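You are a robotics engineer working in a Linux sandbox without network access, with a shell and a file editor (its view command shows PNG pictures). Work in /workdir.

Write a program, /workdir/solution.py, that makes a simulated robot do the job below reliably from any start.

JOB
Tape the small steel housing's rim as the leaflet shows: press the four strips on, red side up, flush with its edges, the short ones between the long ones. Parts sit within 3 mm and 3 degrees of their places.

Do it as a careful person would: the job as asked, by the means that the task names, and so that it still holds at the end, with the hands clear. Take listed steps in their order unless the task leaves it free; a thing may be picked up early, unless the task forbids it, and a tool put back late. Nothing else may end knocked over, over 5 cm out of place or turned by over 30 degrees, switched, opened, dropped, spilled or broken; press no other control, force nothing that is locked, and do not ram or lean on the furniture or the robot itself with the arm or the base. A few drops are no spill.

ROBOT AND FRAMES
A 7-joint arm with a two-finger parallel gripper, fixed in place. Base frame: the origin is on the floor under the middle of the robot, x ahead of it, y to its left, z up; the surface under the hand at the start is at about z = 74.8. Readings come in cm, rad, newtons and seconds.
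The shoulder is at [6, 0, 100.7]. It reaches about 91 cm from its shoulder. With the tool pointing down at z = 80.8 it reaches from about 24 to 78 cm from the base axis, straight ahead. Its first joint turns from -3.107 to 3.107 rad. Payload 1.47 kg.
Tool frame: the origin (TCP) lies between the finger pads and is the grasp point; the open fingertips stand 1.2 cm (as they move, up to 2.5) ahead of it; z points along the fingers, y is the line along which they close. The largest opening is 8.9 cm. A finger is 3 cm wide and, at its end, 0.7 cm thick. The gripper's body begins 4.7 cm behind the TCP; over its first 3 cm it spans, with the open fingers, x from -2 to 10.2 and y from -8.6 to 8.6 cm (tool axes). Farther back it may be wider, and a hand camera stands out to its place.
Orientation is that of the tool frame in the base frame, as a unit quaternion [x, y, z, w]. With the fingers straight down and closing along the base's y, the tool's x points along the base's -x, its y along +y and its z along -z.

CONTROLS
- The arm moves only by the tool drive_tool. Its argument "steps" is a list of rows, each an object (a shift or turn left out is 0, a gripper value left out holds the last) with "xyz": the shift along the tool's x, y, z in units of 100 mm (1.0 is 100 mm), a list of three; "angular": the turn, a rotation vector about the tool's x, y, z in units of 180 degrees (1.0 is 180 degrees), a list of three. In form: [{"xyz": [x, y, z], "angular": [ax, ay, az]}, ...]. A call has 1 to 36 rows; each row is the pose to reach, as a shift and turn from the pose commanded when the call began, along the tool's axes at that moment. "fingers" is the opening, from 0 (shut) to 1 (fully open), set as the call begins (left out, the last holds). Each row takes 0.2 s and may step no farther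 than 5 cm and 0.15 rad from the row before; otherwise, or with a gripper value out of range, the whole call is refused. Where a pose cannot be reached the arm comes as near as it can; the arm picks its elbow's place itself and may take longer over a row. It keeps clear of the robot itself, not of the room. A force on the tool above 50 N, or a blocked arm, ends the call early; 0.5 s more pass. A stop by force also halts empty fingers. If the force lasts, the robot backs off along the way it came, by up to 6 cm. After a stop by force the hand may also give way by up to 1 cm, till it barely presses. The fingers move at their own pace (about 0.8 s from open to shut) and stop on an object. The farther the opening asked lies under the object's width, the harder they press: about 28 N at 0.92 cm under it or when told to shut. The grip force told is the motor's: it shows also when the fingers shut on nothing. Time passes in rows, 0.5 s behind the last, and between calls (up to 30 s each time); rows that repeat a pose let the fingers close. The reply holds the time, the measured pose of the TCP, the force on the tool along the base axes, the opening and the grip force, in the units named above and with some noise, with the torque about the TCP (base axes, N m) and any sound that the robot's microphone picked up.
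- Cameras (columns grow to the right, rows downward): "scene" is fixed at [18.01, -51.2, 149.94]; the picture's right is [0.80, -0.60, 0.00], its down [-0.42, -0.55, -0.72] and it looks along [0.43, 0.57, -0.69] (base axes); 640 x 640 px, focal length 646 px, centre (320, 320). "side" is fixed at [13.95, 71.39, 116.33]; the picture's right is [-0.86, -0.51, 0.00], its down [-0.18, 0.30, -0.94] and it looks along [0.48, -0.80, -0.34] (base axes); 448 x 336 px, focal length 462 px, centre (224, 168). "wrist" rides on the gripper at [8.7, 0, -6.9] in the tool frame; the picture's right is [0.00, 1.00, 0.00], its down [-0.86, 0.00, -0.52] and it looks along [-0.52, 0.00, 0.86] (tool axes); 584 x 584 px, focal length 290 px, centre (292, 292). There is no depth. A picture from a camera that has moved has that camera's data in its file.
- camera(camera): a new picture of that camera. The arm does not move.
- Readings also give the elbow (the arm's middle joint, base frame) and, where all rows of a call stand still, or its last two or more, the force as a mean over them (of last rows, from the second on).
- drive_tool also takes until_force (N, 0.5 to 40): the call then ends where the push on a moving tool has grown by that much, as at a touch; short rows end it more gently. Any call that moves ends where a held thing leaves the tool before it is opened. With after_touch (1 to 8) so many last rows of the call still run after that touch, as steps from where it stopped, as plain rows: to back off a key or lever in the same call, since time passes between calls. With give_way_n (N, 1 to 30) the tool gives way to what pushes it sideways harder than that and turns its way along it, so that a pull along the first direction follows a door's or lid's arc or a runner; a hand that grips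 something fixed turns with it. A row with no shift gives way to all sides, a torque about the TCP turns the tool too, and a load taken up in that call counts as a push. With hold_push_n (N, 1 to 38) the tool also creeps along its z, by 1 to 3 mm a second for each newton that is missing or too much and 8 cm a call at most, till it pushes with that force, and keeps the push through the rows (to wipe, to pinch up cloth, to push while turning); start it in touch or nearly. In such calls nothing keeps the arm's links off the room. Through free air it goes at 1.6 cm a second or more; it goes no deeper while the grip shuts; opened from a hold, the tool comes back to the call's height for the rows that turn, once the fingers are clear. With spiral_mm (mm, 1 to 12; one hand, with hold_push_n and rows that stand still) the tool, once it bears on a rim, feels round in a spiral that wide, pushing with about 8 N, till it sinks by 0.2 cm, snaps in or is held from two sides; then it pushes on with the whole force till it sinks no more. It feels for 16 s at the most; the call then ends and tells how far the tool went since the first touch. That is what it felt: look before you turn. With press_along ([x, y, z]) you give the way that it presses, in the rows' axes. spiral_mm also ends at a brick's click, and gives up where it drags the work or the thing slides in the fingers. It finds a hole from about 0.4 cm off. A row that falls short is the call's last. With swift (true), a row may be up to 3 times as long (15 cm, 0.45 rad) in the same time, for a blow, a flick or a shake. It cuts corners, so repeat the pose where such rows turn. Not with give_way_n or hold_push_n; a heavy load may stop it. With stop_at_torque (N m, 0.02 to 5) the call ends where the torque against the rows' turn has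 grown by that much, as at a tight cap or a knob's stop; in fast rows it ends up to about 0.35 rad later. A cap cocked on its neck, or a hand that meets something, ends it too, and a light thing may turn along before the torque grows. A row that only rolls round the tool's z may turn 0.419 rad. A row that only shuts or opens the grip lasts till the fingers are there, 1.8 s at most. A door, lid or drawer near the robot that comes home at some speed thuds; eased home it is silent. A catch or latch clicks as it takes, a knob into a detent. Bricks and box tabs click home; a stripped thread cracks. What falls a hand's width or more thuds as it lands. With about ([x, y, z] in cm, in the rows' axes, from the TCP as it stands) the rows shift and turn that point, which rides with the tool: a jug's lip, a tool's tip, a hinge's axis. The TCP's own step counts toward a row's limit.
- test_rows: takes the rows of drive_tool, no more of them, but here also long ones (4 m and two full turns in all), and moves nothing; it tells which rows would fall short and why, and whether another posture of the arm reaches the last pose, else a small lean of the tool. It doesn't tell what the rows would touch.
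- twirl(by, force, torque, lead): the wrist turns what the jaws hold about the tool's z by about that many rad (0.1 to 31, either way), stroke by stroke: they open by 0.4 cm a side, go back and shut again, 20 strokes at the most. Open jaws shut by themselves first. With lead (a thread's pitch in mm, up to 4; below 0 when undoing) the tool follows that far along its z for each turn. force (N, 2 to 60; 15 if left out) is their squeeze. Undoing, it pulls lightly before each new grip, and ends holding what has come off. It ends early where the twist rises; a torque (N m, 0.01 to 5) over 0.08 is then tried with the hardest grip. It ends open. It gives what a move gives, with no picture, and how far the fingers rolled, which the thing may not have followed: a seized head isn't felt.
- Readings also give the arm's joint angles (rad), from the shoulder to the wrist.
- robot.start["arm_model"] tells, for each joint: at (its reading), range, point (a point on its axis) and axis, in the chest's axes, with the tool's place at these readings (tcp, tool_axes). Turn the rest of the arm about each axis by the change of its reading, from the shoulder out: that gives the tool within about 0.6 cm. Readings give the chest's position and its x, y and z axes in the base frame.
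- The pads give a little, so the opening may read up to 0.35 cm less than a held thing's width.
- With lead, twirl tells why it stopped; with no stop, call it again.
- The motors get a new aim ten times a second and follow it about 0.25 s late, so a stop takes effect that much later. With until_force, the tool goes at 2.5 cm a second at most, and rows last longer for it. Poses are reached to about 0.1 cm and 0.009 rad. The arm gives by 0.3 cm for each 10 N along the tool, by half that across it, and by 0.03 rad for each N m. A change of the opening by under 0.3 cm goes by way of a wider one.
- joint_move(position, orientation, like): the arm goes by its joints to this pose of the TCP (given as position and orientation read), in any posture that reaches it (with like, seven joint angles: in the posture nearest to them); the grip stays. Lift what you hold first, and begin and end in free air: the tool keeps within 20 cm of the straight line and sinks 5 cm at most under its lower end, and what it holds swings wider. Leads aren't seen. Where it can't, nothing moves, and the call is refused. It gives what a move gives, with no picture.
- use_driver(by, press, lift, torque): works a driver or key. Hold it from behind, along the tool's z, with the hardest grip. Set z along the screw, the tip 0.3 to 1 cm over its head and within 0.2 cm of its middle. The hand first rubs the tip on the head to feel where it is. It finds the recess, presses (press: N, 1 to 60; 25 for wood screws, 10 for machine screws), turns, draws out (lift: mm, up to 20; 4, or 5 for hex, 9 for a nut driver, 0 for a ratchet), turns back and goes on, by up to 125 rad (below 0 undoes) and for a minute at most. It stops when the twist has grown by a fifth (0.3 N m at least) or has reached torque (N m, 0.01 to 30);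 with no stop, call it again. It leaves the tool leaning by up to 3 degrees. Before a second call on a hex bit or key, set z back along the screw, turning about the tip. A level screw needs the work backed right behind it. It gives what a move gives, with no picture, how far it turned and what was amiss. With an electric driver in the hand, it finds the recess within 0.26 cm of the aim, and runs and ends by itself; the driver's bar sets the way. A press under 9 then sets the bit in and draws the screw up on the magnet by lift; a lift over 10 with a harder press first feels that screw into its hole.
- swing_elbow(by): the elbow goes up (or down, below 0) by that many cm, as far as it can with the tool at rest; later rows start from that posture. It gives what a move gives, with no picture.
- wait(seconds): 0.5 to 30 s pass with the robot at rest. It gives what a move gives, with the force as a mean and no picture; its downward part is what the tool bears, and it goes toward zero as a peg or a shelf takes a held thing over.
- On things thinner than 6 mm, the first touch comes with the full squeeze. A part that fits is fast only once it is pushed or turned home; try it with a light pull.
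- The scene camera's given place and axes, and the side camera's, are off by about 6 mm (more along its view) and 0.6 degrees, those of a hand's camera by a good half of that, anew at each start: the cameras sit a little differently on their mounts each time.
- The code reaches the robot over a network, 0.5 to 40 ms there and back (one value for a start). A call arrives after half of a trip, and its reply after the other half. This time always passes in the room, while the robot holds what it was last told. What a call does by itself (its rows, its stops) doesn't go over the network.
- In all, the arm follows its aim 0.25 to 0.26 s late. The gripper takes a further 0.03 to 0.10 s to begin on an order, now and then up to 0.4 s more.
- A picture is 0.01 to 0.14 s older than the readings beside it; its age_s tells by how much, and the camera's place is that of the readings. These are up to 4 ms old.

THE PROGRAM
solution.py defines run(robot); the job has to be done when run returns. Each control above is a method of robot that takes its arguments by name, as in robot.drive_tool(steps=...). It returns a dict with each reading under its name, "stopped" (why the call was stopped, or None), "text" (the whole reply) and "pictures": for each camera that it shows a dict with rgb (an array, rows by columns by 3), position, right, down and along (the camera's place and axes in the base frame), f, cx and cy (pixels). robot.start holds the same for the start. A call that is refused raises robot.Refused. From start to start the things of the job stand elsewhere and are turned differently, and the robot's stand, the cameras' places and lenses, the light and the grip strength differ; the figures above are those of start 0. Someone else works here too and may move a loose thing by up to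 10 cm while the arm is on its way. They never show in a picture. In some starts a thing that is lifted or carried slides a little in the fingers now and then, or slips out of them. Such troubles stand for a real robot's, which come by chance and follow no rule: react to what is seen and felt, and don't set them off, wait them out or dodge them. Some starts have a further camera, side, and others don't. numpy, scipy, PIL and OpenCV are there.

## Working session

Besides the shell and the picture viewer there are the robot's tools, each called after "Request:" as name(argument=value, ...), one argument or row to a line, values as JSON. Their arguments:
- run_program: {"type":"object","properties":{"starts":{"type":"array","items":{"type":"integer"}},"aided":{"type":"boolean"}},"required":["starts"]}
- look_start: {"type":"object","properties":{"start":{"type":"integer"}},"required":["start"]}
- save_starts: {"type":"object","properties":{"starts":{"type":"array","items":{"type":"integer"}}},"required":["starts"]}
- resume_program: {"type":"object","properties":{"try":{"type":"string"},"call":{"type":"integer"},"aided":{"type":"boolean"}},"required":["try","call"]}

Start 0 reads:
time_s: 0.0
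position: [45.44, 8.82, 102.21]
orientation: [0.0, 1.0, 0.0, 0.0]
force: [0.2, -0.6, 0.8]
moment: [0.02, 0.01, 0.03]
width: 8.88
gripper_force: 0.0
joint angles: [0.96, -0.321, -0.649, 2.138, -0.201, 1.269, -2.747]
elbow: [5.55, -6.13, 129.6]
chest position: [-0.01, -0.0, 100.7]
chest axes: [[1.0, 0.0004, 0.0], [-0.0004, 1.0, 0.0], [0.0, 0.0, 1.0]]
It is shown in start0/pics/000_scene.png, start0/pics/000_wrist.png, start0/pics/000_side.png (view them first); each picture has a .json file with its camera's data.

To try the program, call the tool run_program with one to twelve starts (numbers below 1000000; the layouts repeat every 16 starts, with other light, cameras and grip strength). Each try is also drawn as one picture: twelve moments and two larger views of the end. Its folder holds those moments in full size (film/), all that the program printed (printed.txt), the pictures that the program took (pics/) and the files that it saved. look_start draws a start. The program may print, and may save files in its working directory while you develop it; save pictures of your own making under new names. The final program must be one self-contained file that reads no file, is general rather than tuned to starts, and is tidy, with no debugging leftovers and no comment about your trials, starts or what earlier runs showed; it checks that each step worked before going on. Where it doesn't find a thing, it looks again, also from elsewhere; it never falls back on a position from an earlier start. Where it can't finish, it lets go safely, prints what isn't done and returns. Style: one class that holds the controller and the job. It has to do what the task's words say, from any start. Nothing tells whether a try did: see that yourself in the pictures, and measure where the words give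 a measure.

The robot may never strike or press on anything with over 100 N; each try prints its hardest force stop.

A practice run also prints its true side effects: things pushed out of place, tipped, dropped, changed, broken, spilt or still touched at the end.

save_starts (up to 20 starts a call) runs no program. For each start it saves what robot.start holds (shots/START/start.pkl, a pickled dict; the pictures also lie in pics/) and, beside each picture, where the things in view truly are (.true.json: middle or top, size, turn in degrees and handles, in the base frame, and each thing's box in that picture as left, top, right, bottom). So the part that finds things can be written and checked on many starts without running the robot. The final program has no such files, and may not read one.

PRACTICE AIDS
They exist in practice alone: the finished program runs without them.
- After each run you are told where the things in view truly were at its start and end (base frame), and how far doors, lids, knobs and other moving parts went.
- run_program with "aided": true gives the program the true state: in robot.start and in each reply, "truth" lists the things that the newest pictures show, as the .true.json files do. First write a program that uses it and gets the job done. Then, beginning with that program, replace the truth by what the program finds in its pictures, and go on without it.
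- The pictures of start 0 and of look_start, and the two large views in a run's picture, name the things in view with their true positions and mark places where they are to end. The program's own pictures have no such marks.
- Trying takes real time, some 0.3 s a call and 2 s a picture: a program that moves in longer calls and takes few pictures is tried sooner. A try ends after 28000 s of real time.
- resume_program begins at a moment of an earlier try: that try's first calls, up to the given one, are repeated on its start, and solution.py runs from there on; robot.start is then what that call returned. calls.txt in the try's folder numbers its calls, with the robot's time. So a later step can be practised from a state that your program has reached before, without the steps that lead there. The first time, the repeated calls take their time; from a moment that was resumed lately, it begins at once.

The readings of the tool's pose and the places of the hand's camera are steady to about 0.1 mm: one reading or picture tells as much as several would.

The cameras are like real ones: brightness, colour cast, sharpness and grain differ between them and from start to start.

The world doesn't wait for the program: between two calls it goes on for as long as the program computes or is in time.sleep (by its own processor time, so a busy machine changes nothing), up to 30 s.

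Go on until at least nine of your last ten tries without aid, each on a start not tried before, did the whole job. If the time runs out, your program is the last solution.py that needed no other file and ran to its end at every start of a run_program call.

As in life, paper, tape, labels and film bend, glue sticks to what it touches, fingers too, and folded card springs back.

```bash
cd /workdir; ls -laR . | head -50; for f in start0/pics/*.json; do echo $f; cat $f; echo; done; nproc; free -g; python3 -c "import cv2, scipy, numpy; print(cv2.__version__, scipy.__version__, numpy.__version__)"
```

```text
.:
total 16
drwxr-xr-x  4 agent agent 4096 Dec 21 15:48 .
drwxr-xr-x 22 root  root  4096 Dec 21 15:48 ..
drwxr-xr-x  2 agent agent 4096 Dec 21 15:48 pics
drwxr-xr-x  3 agent agent 4096 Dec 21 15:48 start0

./pics:
total 8
drwxr-xr-x 2 agent agent 4096 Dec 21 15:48 .
drwxr-xr-x 4 agent agent 4096 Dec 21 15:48 ..

./start0:
total 12
drwxr-xr-x 3 agent agent 4096 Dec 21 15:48 .
drwxr-xr-x 4 agent agent 4096 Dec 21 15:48 ..
drwxr-xr-x 2 agent agent 4096 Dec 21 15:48 pics

./start0/pics:
total 1180
drwxr-xr-x 2 agent agent   4096 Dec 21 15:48 .
drwxr-xr-x 3 agent agent   4096 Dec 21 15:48 ..
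-rw-r--r-- 1 agent agent    194 Jan  1  1970 000_scene.json
-rw-r--r-- 1 agent agent 557807 Jan  1  1970 000_scene.png
-rw-r--r-- 1 agent agent    197 Jan  1  1970 000_side.json
-rw-r--r-- 1 agent agent 214960 Jan  1  1970 000_side.png
-rw-r--r-- 1 agent agent    191 Jan  1  1970 000_wrist.json
-rw-r--r-- 1 agent agent 408199 Jan  1  1970 000_wrist.png
start0/pics/000_scene.json
{"position": [18.01, -51.2, 149.94], "right": [0.7966, -0.6046, 0.0], "down": [-0.4202, -0.5536, -0.719], "along": [0.4347, 0.5728, -0.695], "f": 646.0, "cx": 320.0, "cy": 320.0, "age_s": 0.028}
start0/pics/000_side.json
{"position": [13.95, 71.39, 116.33], "right": [-0.8574, -0.5146, 0.0], "down": [-0.1773, 0.2955, -0.9388], "along": [0.4831, -0.8049, -0.3446], "f": 461.6, "cx": 224.0, "cy": 168.0, "age_s": 0.028}
start0/pics/000_wrist.json
{"position": [36.7, 8.87, 109.14], "right": [-0.0001, 1.0, 0.0022], "down": [0.8562, -0.001, 0.5167], "along": [0.5167, 0.0018, -0.8562], "f": 290.0, "cx": 292.0, "cy": 292.0, "age_s": 0.042}
2
               total        used        free      shared  buff/cache   available
Mem:               3           0           3           0           0           3
Swap:              0           0           0
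4.12.0 1.16.1 2.3.5
```

View /workdir/start0/pics/000_scene.png

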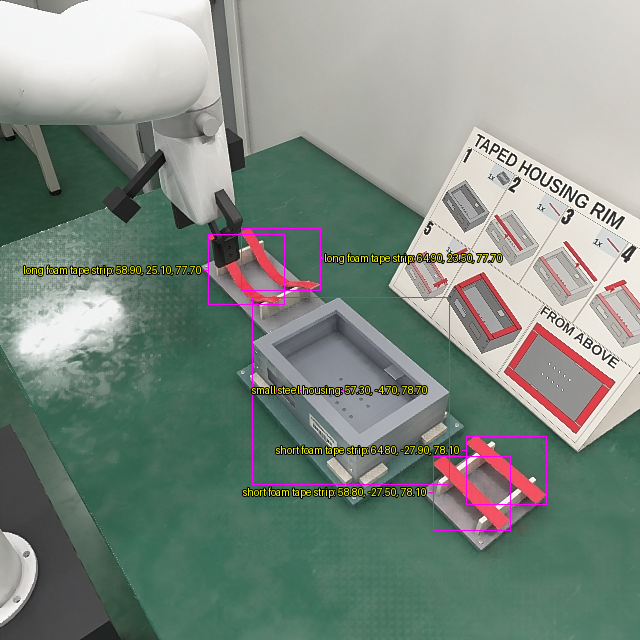

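View /workdir/start0/pics/000_wrist.png

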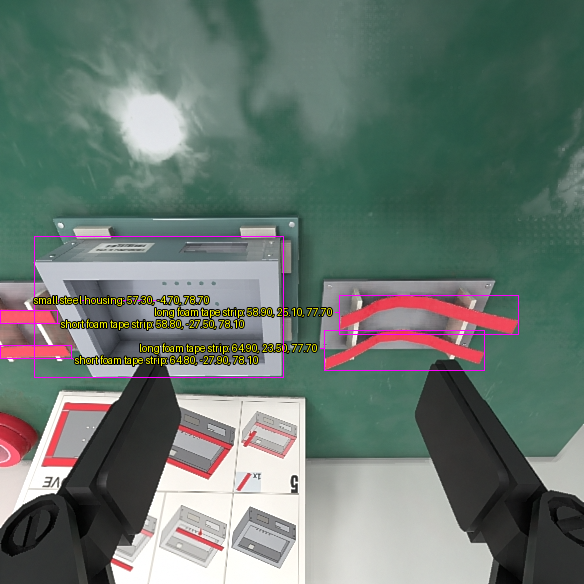

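View /workdir/start0/pics/000_side.png

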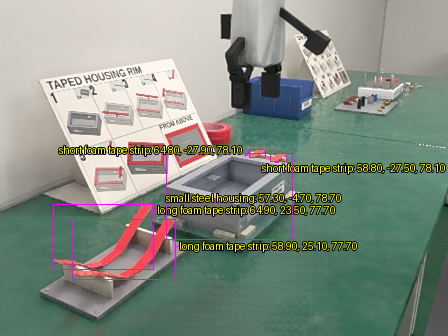

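Request:
save_starts(
  starts=[0,1,2,3,4,5,6,7,8,9,10,11,12,13,14,15],
)

```text
shots/0: start.pkl, pics/000_scene.true.json, pics/000_wrist.true.json, pics/000_side.true.json
shots/1: start.pkl, pics/000_scene.true.json, pics/000_wrist.true.json, pics/000_side.true.json
shots/2: start.pkl, pics/000_scene.true.json, pics/000_wrist.true.json, pics/000_side.true.json
shots/3: start.pkl, pics/000_scene.true.json, pics/000_wrist.true.json, pics/000_side.true.json
shots/4: start.pkl, pics/000_scene.true.json, pics/000_wrist.true.json, pics/000_side.true.json
shots/5: start.pkl, pics/000_scene.true.json, pics/000_wrist.true.json, pics/000_side.true.json
shots/6: start.pkl, pics/000_scene.true.json, pics/000_wrist.true.json, pics/000_side.true.json
shots/7: start.pkl, pics/000_scene.true.json, pics/000_wrist.true.json, pics/000_side.true.json
shots/8: start.pkl, pics/000_scene.true.json, pics/000_wrist.true.json, pics/000_side.true.json
shots/9: start.pkl, pics/000_scene.true.json, pics/000_wrist.true.json, pics/000_side.true.json
shots/10: start.pkl, pics/000_scene.true.json, pics/000_wrist.true.json, pics/000_side.true.json
shots/11: start.pkl, pics/000_scene.true.json, pics/000_wrist.true.json, pics/000_side.true.json
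shots/12: start.pkl, pics/000_scene.true.json, pics/000_wrist.true.json, pics/000_side.true.json
shots/13: start.pkl, pics/000_scene.true.json, pics/000_wrist.true.json, pics/000_side.true.json
shots/14: start.pkl, pics/000_scene.true.json, pics/000_wrist.true.json, pics/000_side.true.json
shots/15: start.pkl, pics/000_scene.true.json, pics/000_wrist.true.json, pics/000_side.true.json
```

```bash
cd /workdir; ls shots/0 shots/0/pics; cat shots/0/pics/000_scene.true.json; echo; python3 -c "
import pickle
d=pickle.load(open('shots/0/start.pkl','rb'))
for k,v in d.items():
    if k=='pictures':
        for c,p in v.items(): print(c,{a:(b if a!='rgb' else b.shape) for a,b in p.items()})
    else: print(k,v)
"
```

```text
shots/0:
pics
start.pkl

shots/0/pics:
000_scene.json
000_scene.png
000_scene.true.json
000_side.json
000_side.png
000_side.true.json
000_wrist.json
000_wrist.png
000_wrist.true.json
{"time_s": 0.0, "things": [{"name": "long foam tape strip", "centre": [58.9, 25.1, 77.7], "size": [23.8, 1.9, 0.2], "yaw": -90.0, "tilt": 7, "foot_top_z": [74.8, 80.7], "box": [208, 234, 284, 304]}, {"name": "long foam tape strip", "centre": [64.9, 23.5, 77.7], "size": [23.8, 1.9, 0.2], "yaw": -90.0, "tilt": 7, "foot_top_z": [74.8, 80.7], "box": [241, 228, 320, 290]}, {"name": "short foam tape strip", "centre": [58.8, -27.5, 78.1], "size": [11.4, 1.9, 0.2], "yaw": -91.0, "tilt": 0, "foot_top_z": [77.9, 78.2], "box": [433, 456, 510, 530]}, {"name": "short foam tape strip", "centre": [64.8, -27.9, 78.1], "size": [11.4, 1.9, 0.2], "yaw": -88.0, "tilt": 0, "foot_top_z": [77.9, 78.2], "box": [466, 436, 546, 504]}, {"name": "small steel housing", "centre": [57.3, -4.7, 78.7], "size": [24.0, 16.0, 7.0], "yaw": -90.0, "tilt": 0, "foot_top_z": [75.2, 82.2], "box": [252, 297, 449, 484]}]}
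stopped None
text time_s: 0.0
position: [45.44, 8.82, 102.21]
orientation: [0.0, 1.0, 0.0, 0.0]
force: [0.2, -0.6, 0.8]
moment: [0.02, 0.01, 0.03]
width: 8.88
gripper_force: 0.0
joint angles: [0.96, -0.321, -0.649, 2.138, -0.201, 1.269, -2.747]
elbow: [5.55, -6.13, 129.6]
chest position: [-0.01, -0.0, 100.7]
chest axes: [[1.0, 0.0004, 0.0], [-0.0004, 1.0, 0.0], [0.0, 0.0, 1.0]]
time_s 0.0
position [45.44, 8.82, 102.21]
orientation [0.0, 1.0, 0.0, 0.0]
force [0.2, -0.6, 0.8]
moment [0.02, 0.01, 0.03]
width 8.88
gripper_force 0.0
joint angles [0.96, -0.321, -0.649, 2.138, -0.201, 1.269, -2.747]
elbow [5.55, -6.13, 129.6]
chest position [-0.01, -0.0, 100.7]
chest axes [[1.0, 0.0004, 0.0], [-0.0004, 1.0, 0.0], [0.0, 0.0, 1.0]]
scene {'position': array([ 18.01, -51.2 , 149.94]), 'right': array([ 0.7966, -0.6046,  0.    ]), 'down': array([-0.4202, -0.5536, -0.719 ]), 'along': array([ 0.4347,  0.5728, -0.695 ]), 'f': 646.0, 'cx': 320.0, 'cy': 320.0, 'age_s': 0.028, 'rgb': (640, 640, 3)}
wrist {'position': array([ 36.7 ,   8.87, 109.14]), 'right': array([-1.0e-04,  1.0e+00,  2.2e-03]), 'down': array([ 0.8562, -0.001 ,  0.5167]), 'along': array([ 0.5167,  0.0018, -0.8562]), 'f': 290.0, 'cx': 292.0, 'cy': 292.0, 'age_s': 0.042, 'rgb': (584, 584, 3)}
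side {'position': array([ 13.95,  71.39, 116.33]), 'right': array([-0.8574, -0.5146,  0.    ]), 'down': array([-0.1773,  0.2955, -0.9388]), 'along': array([ 0.4831, -0.8049, -0.3446]), 'f': 461.6, 'cx': 224.0, 'cy': 168.0, 'age_s': 0.028, 'rgb': (336, 448, 3)}
arm_model {'at': [0.95941, -0.32184, -0.64979, 2.1375, -0.20141, 1.26938, -2.74645], 'range': [[-3.05433, 3.05433], [-2.02458, 2.05949], [-3.05433, 3.05433], [-0.05236, 3.15905], [-3.05433, 3.05433], [-1.65806, 3.10669], [-3.05433, 3.05433]], 'point': [[6.0, 0.0, 0.0], [6.0, 0.0, 0.0], [0.68, -7.59, 27.8], [5.56, -6.16, 29.12], [38.42, 5.87, 26.2], [38.42, 5.87, 26.2], [45.43, 8.8, 16.5]], 'axis': [[0.0, 0.0, 1.0], [-0.8189, 0.574, 0.0], [-0.1815, -0.259, 0.9487], [-0.3225, 0.927, 0.1913], [0.8812, 0.3679, -0.2969], [-0.3851, 0.9229, 0.0003], [-0.0001, 0.0003, -1.0]], 'slides': [False, False, False, False, False, False, False], 'tcp': [45.43, 8.8, 1.52], 'tool_axes': [[-1.0, -0.0002, 0.0001], [-0.0002, 1.0, 0.0003], [-0.0001, 0.0003, -1.0]]}
```

```bash
cd /workdir; cat > m.py <<'E'
import pickle, numpy as np, cv2
ims=[];ws=[]
for s in range(16):
    d=pickle.load(open(f'shots/{s}/start.pkl','rb'))
    ims.append(cv2.resize(d['pictures']['scene']['rgb'],(480,480),interpolation=cv2.INTER_AREA))
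    ws.append(cv2.resize(d['pictures']['wrist']['rgb'],(480,480),interpolation=cv2.INTER_AREA))
    print(s,d['position'],d['orientation'],list(d['pictures']),[ (p['rgb'].shape,p['f']) for p in d['pictures'].values()])
for n,l in (('scene',ims),('wrist',ws)):
    M=np.vstack([np.hstack(l[i*4:i*4+4]) for i in range(4)])
    cv2.imwrite(f'all_{n}.png',M[...,::-1])
d=pickle.load(open('shots/0/start.pkl','rb'))
im=d['pictures']['scene']['rgb']
cv2.imwrite('leaf.png',cv2.resize(im[110:460,380:640],None,fx=4,fy=4,interpolation=cv2.INTER_CUBIC)[...,::-1])
E
python3 m.py
```

```text
0 [45.44, 8.82, 102.21] [0.0, 1.0, 0.0, 0.0] ['scene', 'wrist', 'side'] [((640, 640, 3), 646.0), ((584, 584, 3), 290.0), ((336, 448, 3), 461.6)]
1 [25.78, -28.21, 102.84] [0.0, 1.0, 0.0, 0.0] ['scene', 'wrist', 'side'] [((640, 640, 3), 783.8), ((584, 584, 3), 290.0), ((336, 448, 3), 431.2)]
2 [40.36, -25.95, 103.46] [-0.001, 1.0, 0.0, 0.0] ['scene', 'wrist', 'side'] [((640, 640, 3), 879.2), ((584, 584, 3), 290.0), ((336, 448, 3), 430.9)]
3 [39.1, 1.89, 109.23] [0.001, 1.0, 0.001, 0.0] ['scene', 'wrist', 'side'] [((640, 640, 3), 721.6), ((584, 584, 3), 290.0), ((336, 448, 3), 461.6)]
4 [42.99, 9.76, 101.84] [0.0, 1.0, 0.0, 0.0] ['scene', 'wrist', 'side'] [((640, 640, 3), 817.2), ((584, 584, 3), 290.0), ((336, 448, 3), 461.6)]
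5 [41.2, 21.14, 102.13] [0.0, 1.0, 0.0, 0.0] ['scene', 'wrist', 'side'] [((640, 640, 3), 723.3), ((584, 584, 3), 290.0), ((336, 448, 3), 433.9)]
6 [40.39, -22.56, 110.55] [0.0, 1.0, 0.0, 0.0] ['scene', 'wrist', 'side'] [((640, 640, 3), 666.7), ((584, 584, 3), 290.0), ((336, 448, 3), 433.8)]
7 [52.16, -5.14, 101.36] [0.0, 1.0, 0.0, 0.0] ['scene', 'wrist', 'side'] [((640, 640, 3), 682.9), ((584, 584, 3), 290.0), ((336, 448, 3), 461.6)]
8 [46.2, -12.03, 107.44] [0.0, 1.0, 0.0, 0.0] ['scene', 'wrist', 'side'] [((640, 640, 3), 879.2), ((584, 584, 3), 290.0), ((336, 448, 3), 461.6)]
9 [28.94, -24.57, 102.43] [0.0, 1.0, 0.0, 0.0] ['scene', 'wrist', 'side'] [((640, 640, 3), 722.5), ((584, 584, 3), 290.0), ((336, 448, 3), 461.6)]
10 [35.34, -27.86, 101.69] [0.0, 1.0, 0.0, 0.0] ['scene', 'wrist', 'side'] [((640, 640, 3), 879.2), ((584, 584, 3), 290.0), ((336, 448, 3), 461.6)]
11 [41.17, -21.15, 108.69] [0.0, 1.0, 0.0, 0.0] ['scene', 'wrist', 'side'] [((640, 640, 3), 749.0), ((584, 584, 3), 290.0), ((336, 448, 3), 461.6)]
12 [43.7, 23.56, 104.57] [0.0, 1.0, 0.0, 0.0] ['scene', 'wrist', 'side'] [((640, 640, 3), 629.5), ((584, 584, 3), 290.0), ((336, 448, 3), 461.6)]
13 [41.3, 12.21, 106.53] [0.0, 1.0, 0.0, 0.0] ['scene', 'wrist', 'side'] [((640, 640, 3), 879.2), ((584, 584, 3), 290.0), ((336, 448, 3), 461.6)]
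14 [38.87, -5.09, 109.05] [0.0, 1.0, 0.0, 0.0] ['scene', 'wrist', 'side'] [((640, 640, 3), 781.1), ((584, 584, 3), 290.0), ((336, 448, 3), 461.6)]
15 [42.83, 19.53, 105.48] [-0.001, 1.0, 0.0, 0.0] ['scene', 'wrist', 'side'] [((640, 640, 3), 603.6), ((584, 584, 3), 290.0), ((336, 448, 3), 461.6)]
```

View /workdir/all_scene.png

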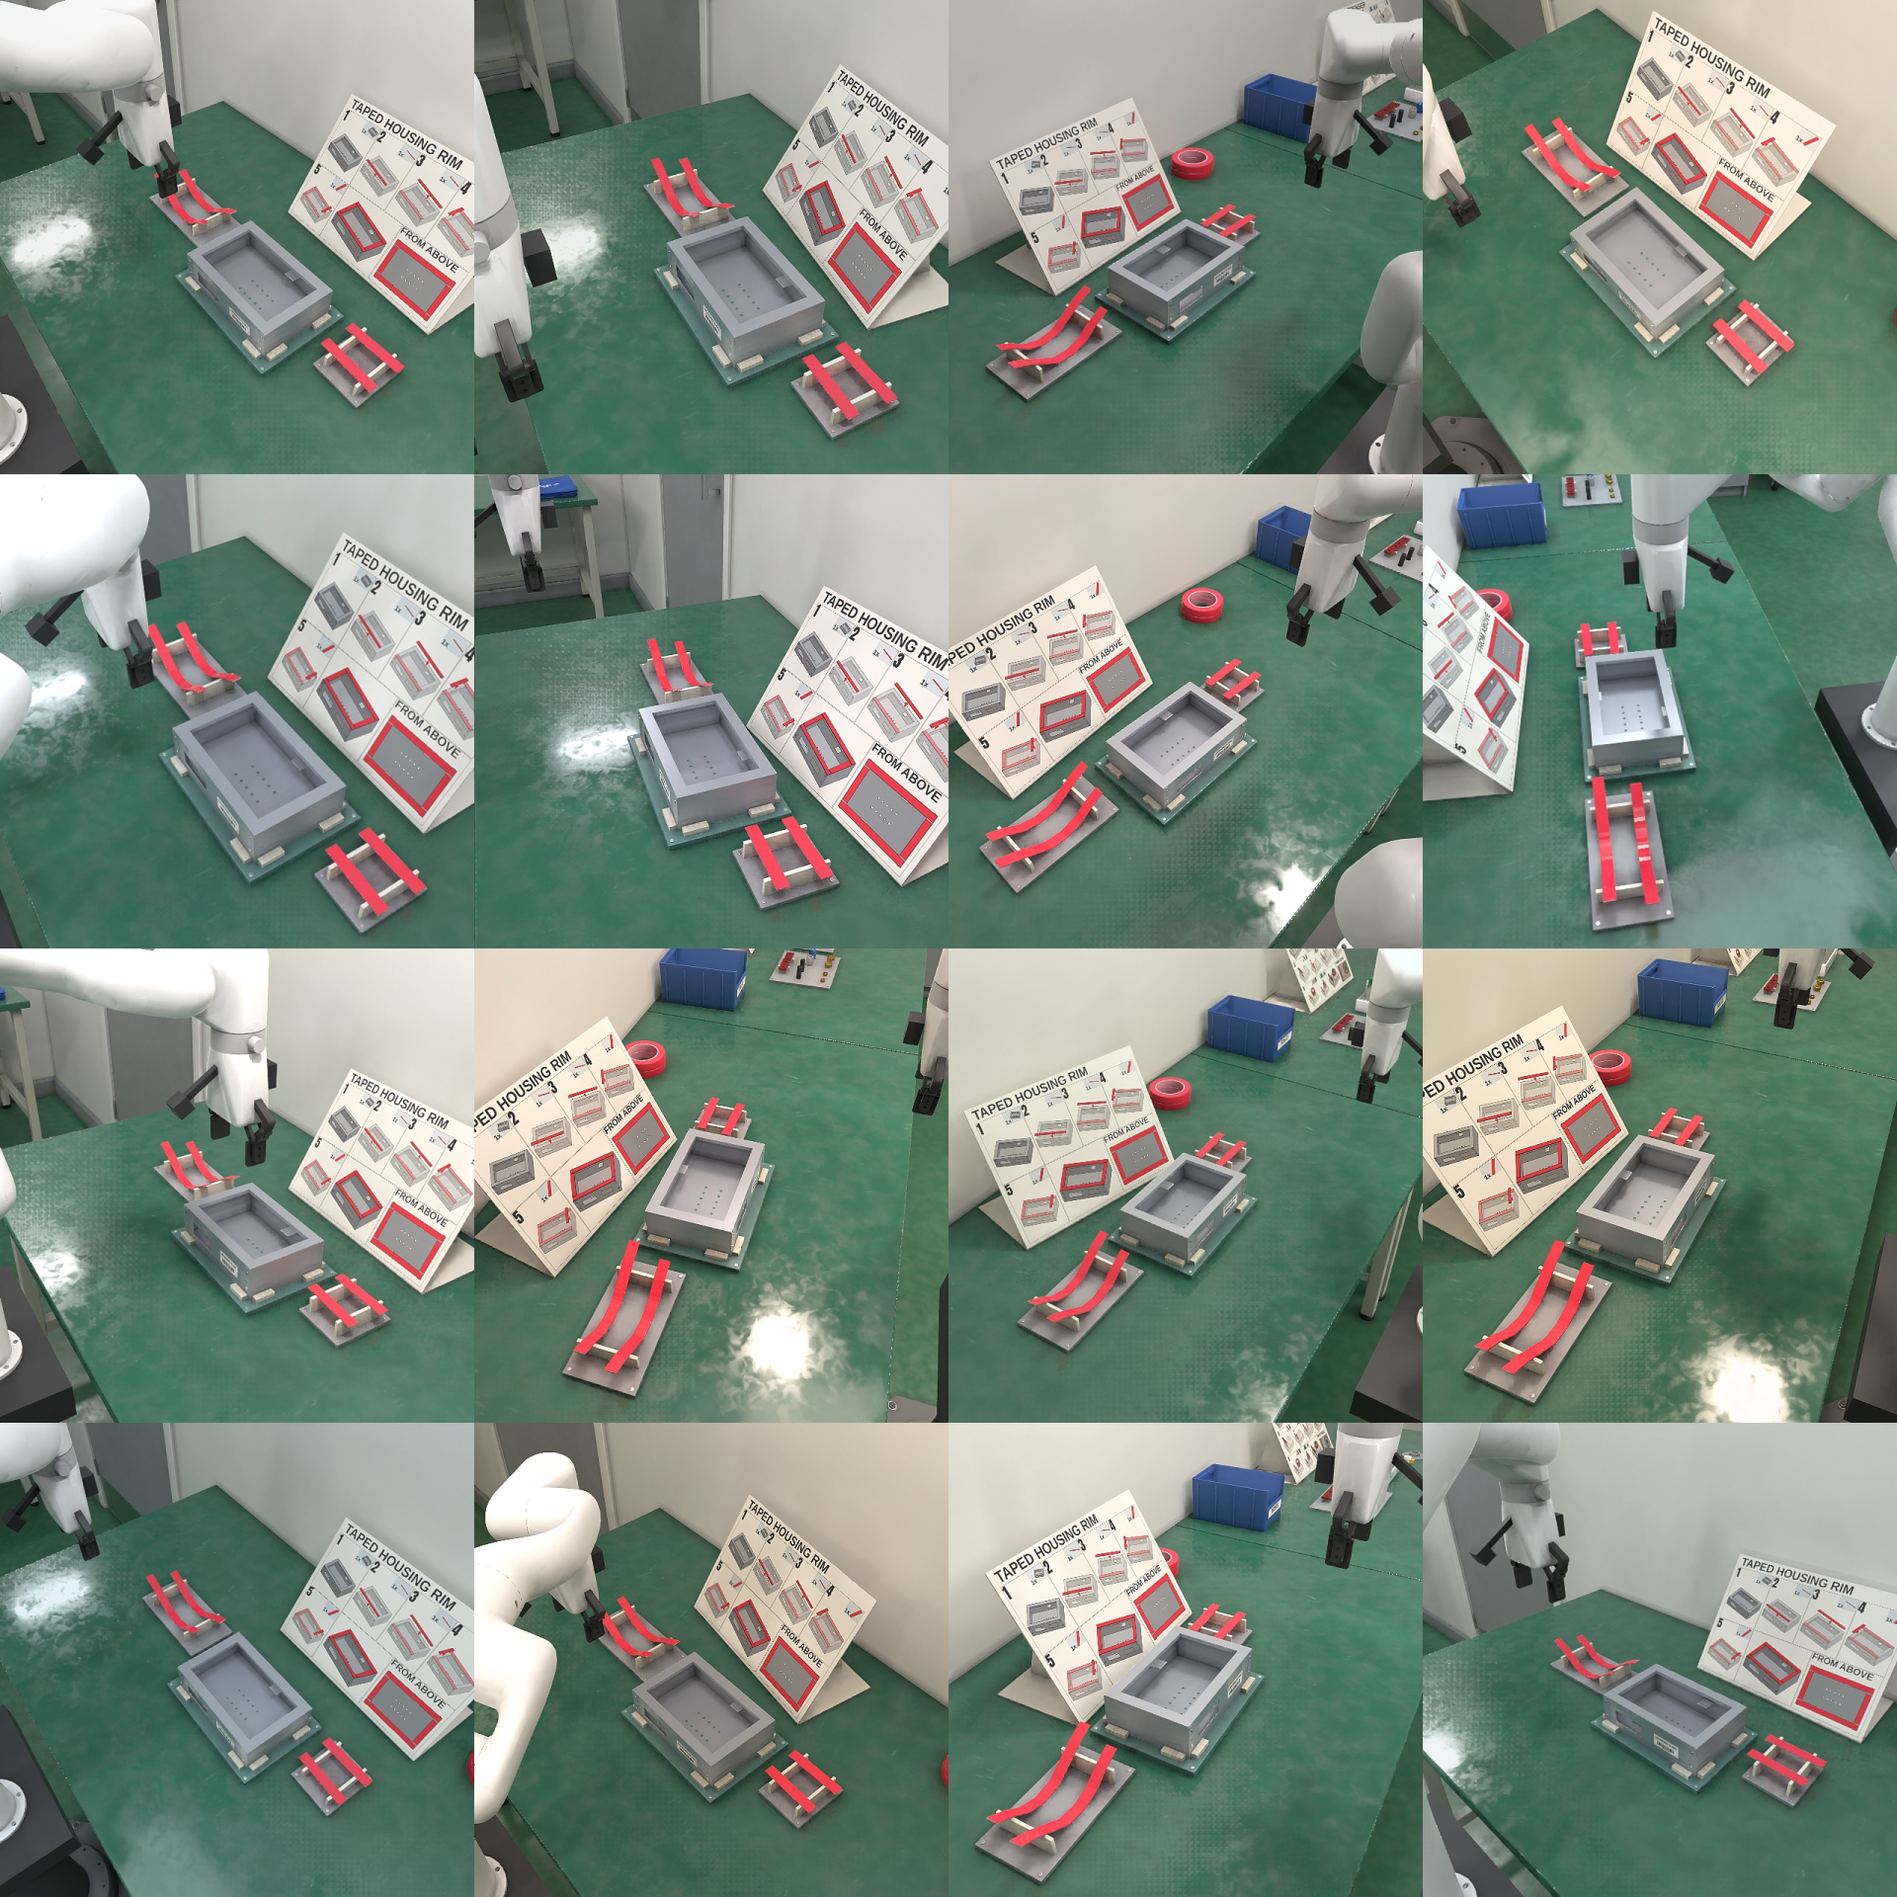

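View /workdir/all_wrist.png

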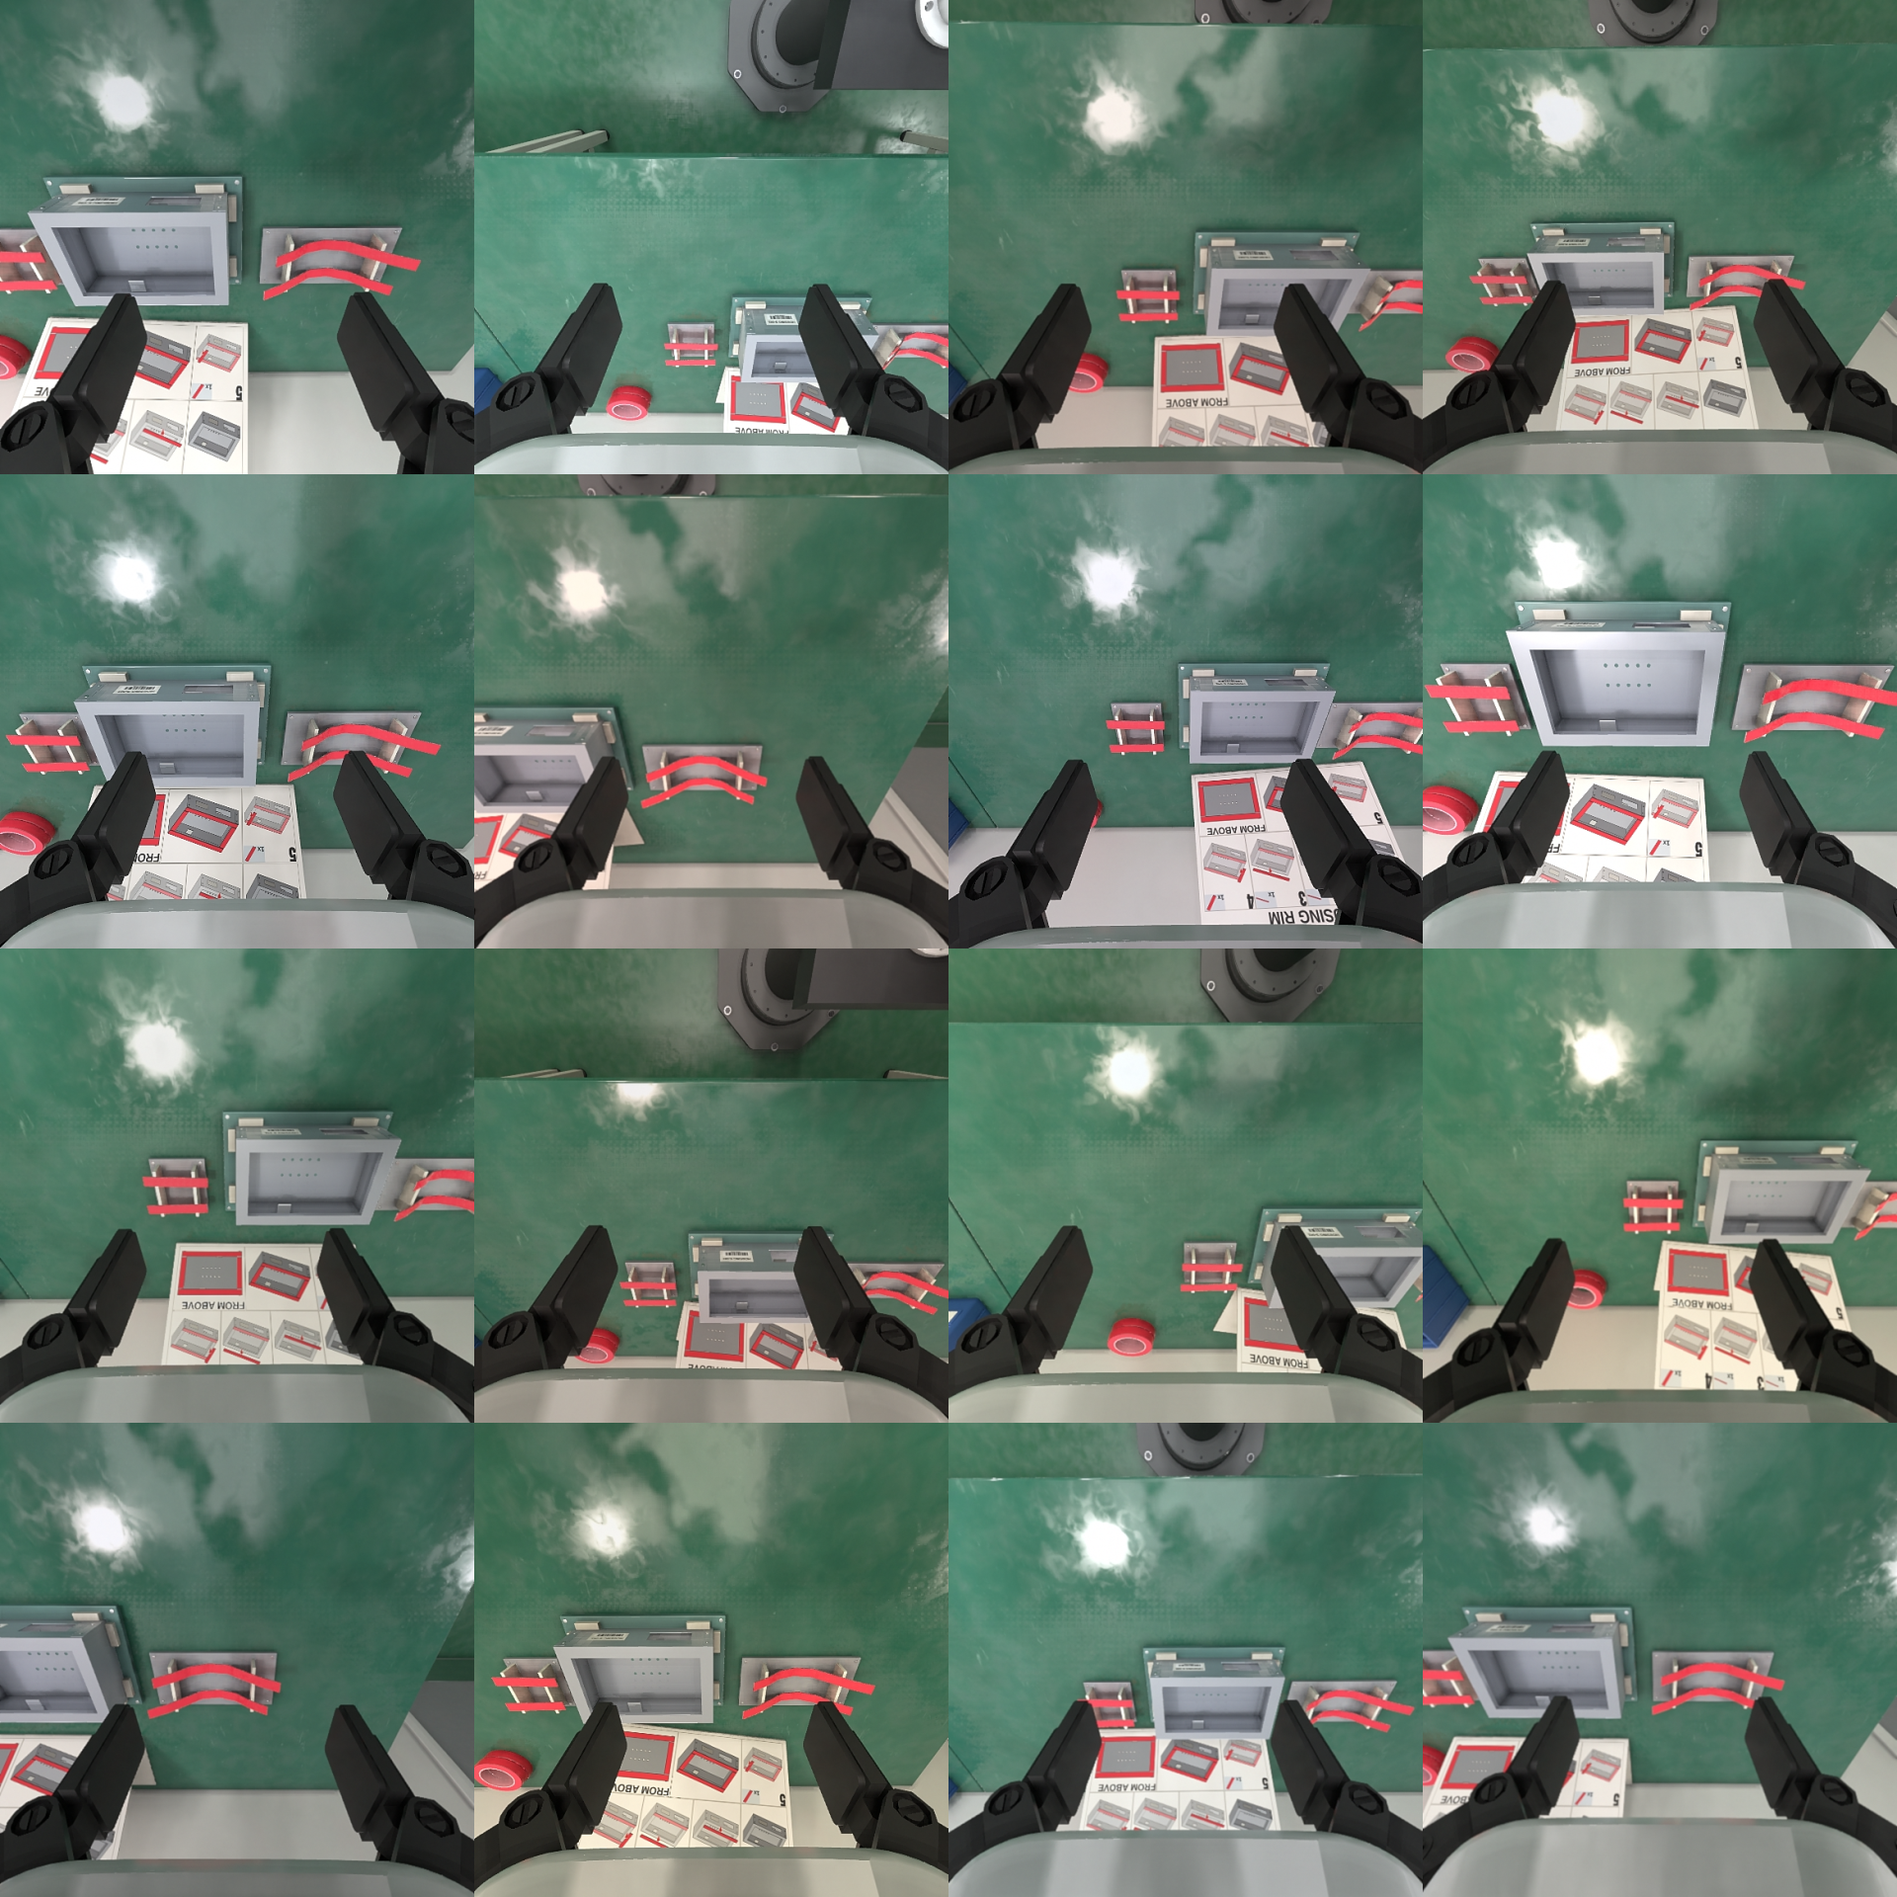

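View /workdir/leaf.png

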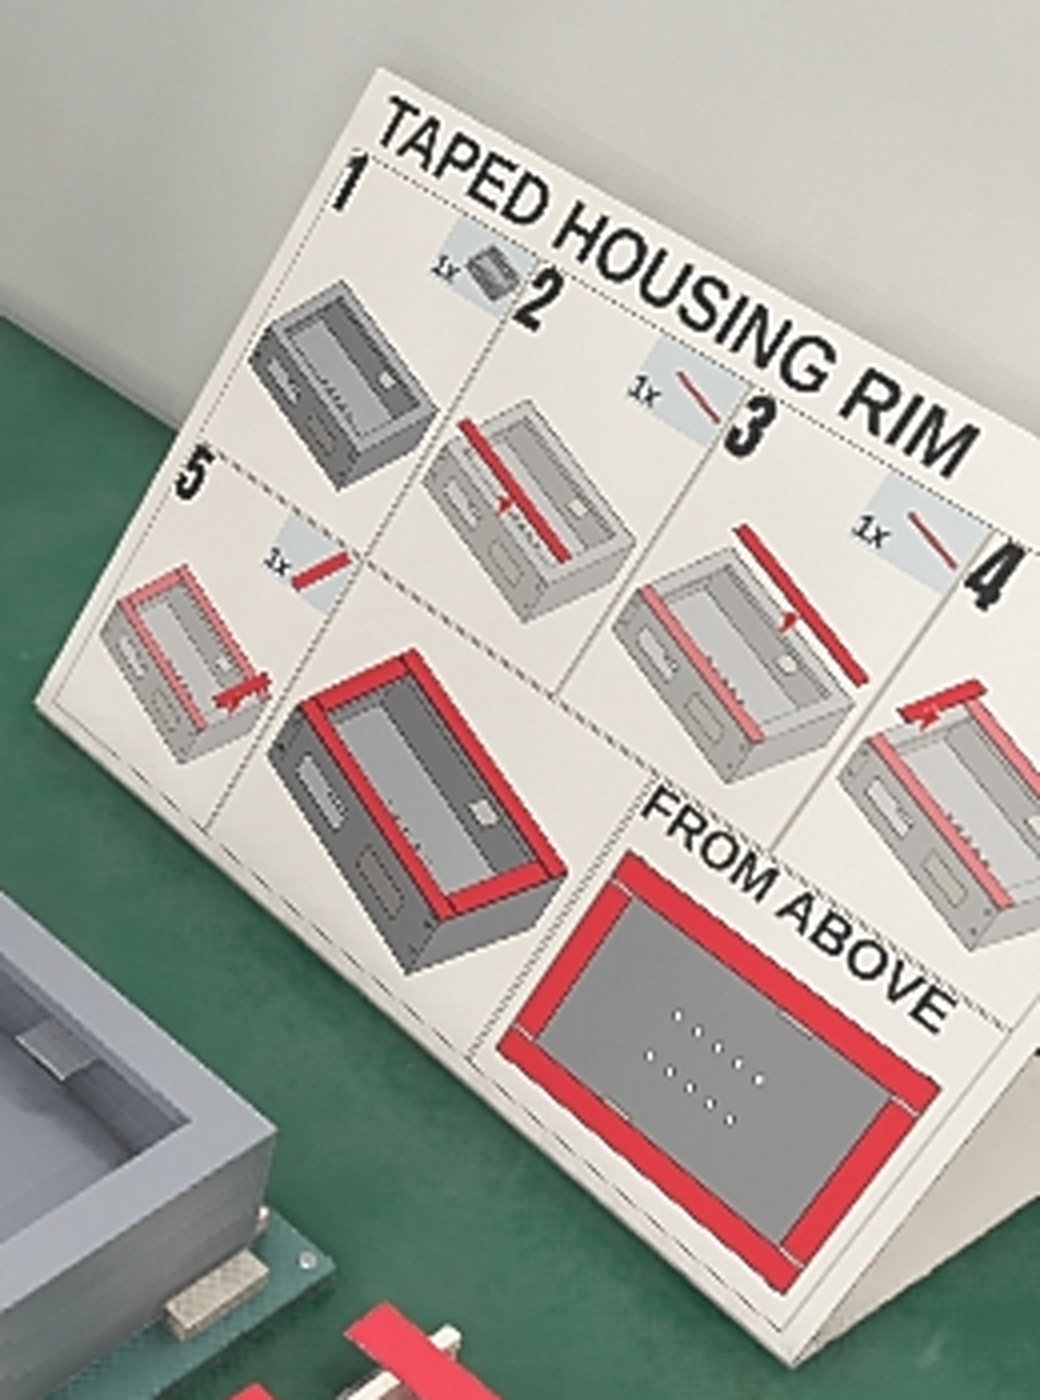

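```bash
cd /workdir; python3 -c "
import json
for s in range(16):
    seen={}
    for c in ['scene','wrist','side']:
        for t in json.load(open(f'shots/{s}/pics/000_{c}.true.json'))['things']:
            seen[(t['name'],tuple(t['centre']))]=t
    print(s)
    for k,t in seen.items(): print('   ',t['name'][:12],t['centre'],t['size'],t['yaw'],t['tilt'],t['foot_top_z'])
"
```

```text
0
    long foam ta [58.9, 25.1, 77.7] [23.8, 1.9, 0.2] -90.0 7 [74.8, 80.7]
    long foam ta [64.9, 23.5, 77.7] [23.8, 1.9, 0.2] -90.0 7 [74.8, 80.7]
    short foam t [58.8, -27.5, 78.1] [11.4, 1.9, 0.2] -91.0 0 [77.9, 78.2]
    short foam t [64.8, -27.9, 78.1] [11.4, 1.9, 0.2] -88.0 0 [77.9, 78.2]
    small steel  [57.3, -4.7, 78.7] [24.0, 16.0, 7.0] -90.0 0 [75.2, 82.2]
1
    long foam ta [63.9, 20.1, 77.7] [23.8, 1.9, 0.2] -90.0 7 [74.8, 80.7]
    long foam ta [69.9, 18.5, 77.7] [23.8, 1.9, 0.2] -90.0 7 [74.8, 80.7]
    short foam t [63.8, -32.5, 78.1] [11.4, 1.9, 0.2] -91.0 0 [77.9, 78.2]
    short foam t [69.8, -32.9, 78.1] [11.4, 1.9, 0.2] -89.0 0 [77.9, 78.2]
2
    long foam ta [63.9, 20.1, 77.7] [23.8, 1.9, 0.2] -90.0 7 [74.8, 80.7]
    long foam ta [69.9, 18.5, 77.7] [23.8, 1.9, 0.2] -90.0 7 [74.8, 80.7]
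    short foam t [63.8, -32.5, 78.1] [11.4, 1.9, 0.2] -91.0 0 [77.9, 78.2]
    short foam t [69.8, -32.9, 78.1] [11.4, 1.9, 0.2] -88.0 0 [77.9, 78.2]
    small steel  [62.3, -9.7, 78.7] [24.0, 16.0, 7.0] -90.0 0 [75.2, 82.2]
3
    long foam ta [63.9, 20.1, 77.7] [23.8, 1.9, 0.2] -90.0 7 [74.8, 80.7]
    long foam ta [69.9, 18.5, 77.7] [23.8, 1.9, 0.2] -90.0 7 [74.8, 80.7]
    short foam t [63.8, -32.5, 78.1] [11.4, 1.9, 0.2] -91.0 0 [77.9, 78.2]
    short foam t [69.8, -32.9, 78.1] [11.4, 1.9, 0.2] -89.0 0 [77.9, 78.2]
    small steel  [62.3, -9.7, 78.7] [24.0, 16.0, 7.0] -90.0 0 [75.2, 82.2]
4
    long foam ta [58.9, 30.1, 77.7] [23.8, 1.9, 0.2] -90.0 7 [74.8, 80.7]
    long foam ta [64.9, 28.5, 77.7] [23.8, 1.9, 0.2] -90.0 7 [74.8, 80.7]
    short foam t [58.8, -22.5, 78.1] [11.4, 1.9, 0.2] -91.0 0 [77.9, 78.2]
    short foam t [64.8, -22.9, 78.1] [11.4, 1.9, 0.2] -88.0 0 [77.9, 78.2]
    small steel  [57.3, 0.3, 78.7] [24.0, 16.0, 7.0] -90.0 0 [75.2, 82.2]
5
    long foam ta [63.9, 20.1, 77.7] [23.8, 1.9, 0.2] -90.0 7 [74.8, 80.7]
    long foam ta [69.9, 18.5, 77.7] [23.8, 1.9, 0.2] -90.0 7 [74.8, 80.7]
    short foam t [63.8, -32.5, 78.1] [11.4, 1.9, 0.2] -91.0 0 [77.9, 78.2]
    short foam t [69.8, -32.9, 78.1] [11.4, 1.9, 0.2] -88.0 0 [77.9, 78.2]
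    small steel  [62.3, -9.7, 78.7] [24.0, 16.0, 7.0] -90.0 0 [75.2, 82.2]
6
    long foam ta [58.9, 20.1, 77.7] [23.8, 1.9, 0.2] -90.0 7 [74.8, 80.7]
    long foam ta [64.9, 18.5, 77.7] [23.8, 1.9, 0.2] -90.0 7 [74.8, 80.7]
    short foam t [58.8, -32.5, 78.1] [11.4, 1.9, 0.2] -91.0 0 [77.9, 78.2]
    short foam t [64.8, -32.9, 78.1] [11.4, 1.9, 0.2] -89.0 0 [77.9, 78.2]
    small steel  [57.3, -9.7, 78.7] [24.0, 16.0, 7.0] -90.0 0 [75.2, 82.2]
7
    long foam ta [58.9, 20.1, 77.7] [23.8, 1.9, 0.2] -90.0 7 [74.8, 80.7]
    long foam ta [64.9, 18.5, 77.7] [23.8, 1.9, 0.2] -90.0 7 [74.8, 80.7]
    short foam t [58.8, -32.5, 78.1] [11.4, 1.9, 0.2] -91.0 0 [77.9, 78.2]
    short foam t [64.8, -32.9, 78.1] [11.4, 1.9, 0.2] -88.0 0 [77.9, 78.2]
    small steel  [57.3, -9.7, 78.7] [24.0, 16.0, 7.0] -90.0 0 [75.2, 82.2]
    taping leafl [89.0, -17.2, 87.3] [42.0, 19.3, 26.5] -93.0 0 [74.0, 100.5]
8
    long foam ta [58.9, 30.1, 77.7] [23.8, 1.9, 0.2] -90.0 7 [74.8, 80.7]
    long foam ta [64.9, 28.5, 77.7] [23.8, 1.9, 0.2] -90.0 7 [74.8, 80.7]
    short foam t [58.8, -22.5, 78.1] [11.4, 1.9, 0.2] -91.0 0 [77.9, 78.2]
    short foam t [64.8, -22.9, 78.1] [11.4, 1.9, 0.2] -88.0 0 [77.9, 78.2]
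    small steel  [57.3, 0.3, 78.7] [24.0, 16.0, 7.0] -90.0 0 [75.2, 82.2]
9
    long foam ta [63.9, 15.1, 77.7] [23.8, 1.9, 0.2] -90.0 7 [74.8, 80.7]
    long foam ta [69.9, 13.5, 77.7] [23.8, 1.9, 0.2] -90.0 7 [74.8, 80.7]
    short foam t [63.8, -37.5, 78.1] [11.4, 1.9, 0.2] -91.0 0 [77.9, 78.2]
    short foam t [69.8, -37.9, 78.1] [11.4, 1.9, 0.2] -89.0 0 [77.9, 78.2]
    small steel  [62.3, -14.7, 78.7] [24.0, 16.0, 7.0] -90.0 0 [75.2, 82.2]
10
    long foam ta [63.9, 30.1, 77.7] [23.8, 1.9, 0.2] -90.0 7 [74.8, 80.7]
    long foam ta [69.9, 28.5, 77.7] [23.8, 1.9, 0.2] -90.0 7 [74.8, 80.7]
    short foam t [63.8, -22.5, 78.1] [11.4, 1.9, 0.2] -91.0 0 [77.9, 78.2]
    short foam t [69.8, -22.9, 78.1] [11.4, 1.9, 0.2] -89.0 0 [77.9, 78.2]
11
    long foam ta [58.9, 30.1, 77.7] [23.8, 1.9, 0.2] -90.0 7 [74.8, 80.7]
    long foam ta [64.9, 28.5, 77.7] [23.8, 1.9, 0.2] -90.0 7 [74.8, 80.7]
    short foam t [58.8, -22.5, 78.1] [11.4, 1.9, 0.2] -91.0 0 [77.9, 78.2]
    short foam t [64.8, -22.9, 78.1] [11.4, 1.9, 0.2] -89.0 0 [77.9, 78.2]
    small steel  [57.3, 0.3, 78.7] [24.0, 16.0, 7.0] -90.0 0 [75.2, 82.2]
12
    long foam ta [58.9, 20.1, 77.7] [23.8, 1.9, 0.2] -90.0 7 [74.8, 80.7]
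    long foam ta [64.9, 18.5, 77.7] [23.8, 1.9, 0.2] -90.0 7 [74.8, 80.7]
    short foam t [58.8, -32.5, 78.1] [11.4, 1.9, 0.2] -91.0 0 [77.9, 78.2]
    short foam t [64.8, -32.9, 78.1] [11.4, 1.9, 0.2] -88.0 0 [77.9, 78.2]
    small steel  [57.3, -9.7, 78.7] [24.0, 16.0, 7.0] -90.0 0 [75.2, 82.2]
13
    long foam ta [58.9, 30.1, 77.7] [23.8, 1.9, 0.2] -90.0 7 [74.8, 80.7]
    long foam ta [64.9, 28.5, 77.7] [23.8, 1.9, 0.2] -90.0 7 [74.8, 80.7]
    short foam t [58.8, -22.5, 78.1] [11.4, 1.9, 0.2] -91.0 0 [77.9, 78.2]
    short foam t [64.8, -22.9, 78.1] [11.4, 1.9, 0.2] -88.0 0 [77.9, 78.2]
    small steel  [57.3, 0.3, 78.7] [24.0, 16.0, 7.0] -90.0 0 [75.2, 82.2]
14
    long foam ta [63.9, 30.1, 77.7] [23.8, 1.9, 0.2] -90.0 7 [74.8, 80.7]
    long foam ta [69.9, 28.5, 77.7] [23.8, 1.9, 0.2] -90.0 7 [74.8, 80.7]
    short foam t [63.8, -22.5, 78.1] [11.4, 1.9, 0.2] -91.0 0 [77.9, 78.2]
    short foam t [69.8, -22.9, 78.1] [11.4, 1.9, 0.2] -88.0 0 [77.9, 78.2]
    small steel  [62.3, 0.3, 78.7] [24.0, 16.0, 7.0] -90.0 0 [75.2, 82.2]
15
    long foam ta [58.9, 30.1, 77.7] [23.8, 1.9, 0.2] -90.0 7 [74.8, 80.7]
    long foam ta [64.9, 28.5, 77.7] [23.8, 1.9, 0.2] -90.0 7 [74.8, 80.7]
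    short foam t [58.8, -22.5, 78.1] [11.4, 1.9, 0.2] -91.0 0 [77.9, 78.2]
    short foam t [64.8, -22.9, 78.1] [11.4, 1.9, 0.2] -88.0 0 [77.9, 78.2]
    small steel  [57.3, 0.3, 78.7] [24.0, 16.0, 7.0] -90.0 0 [75.2, 82.2]
```

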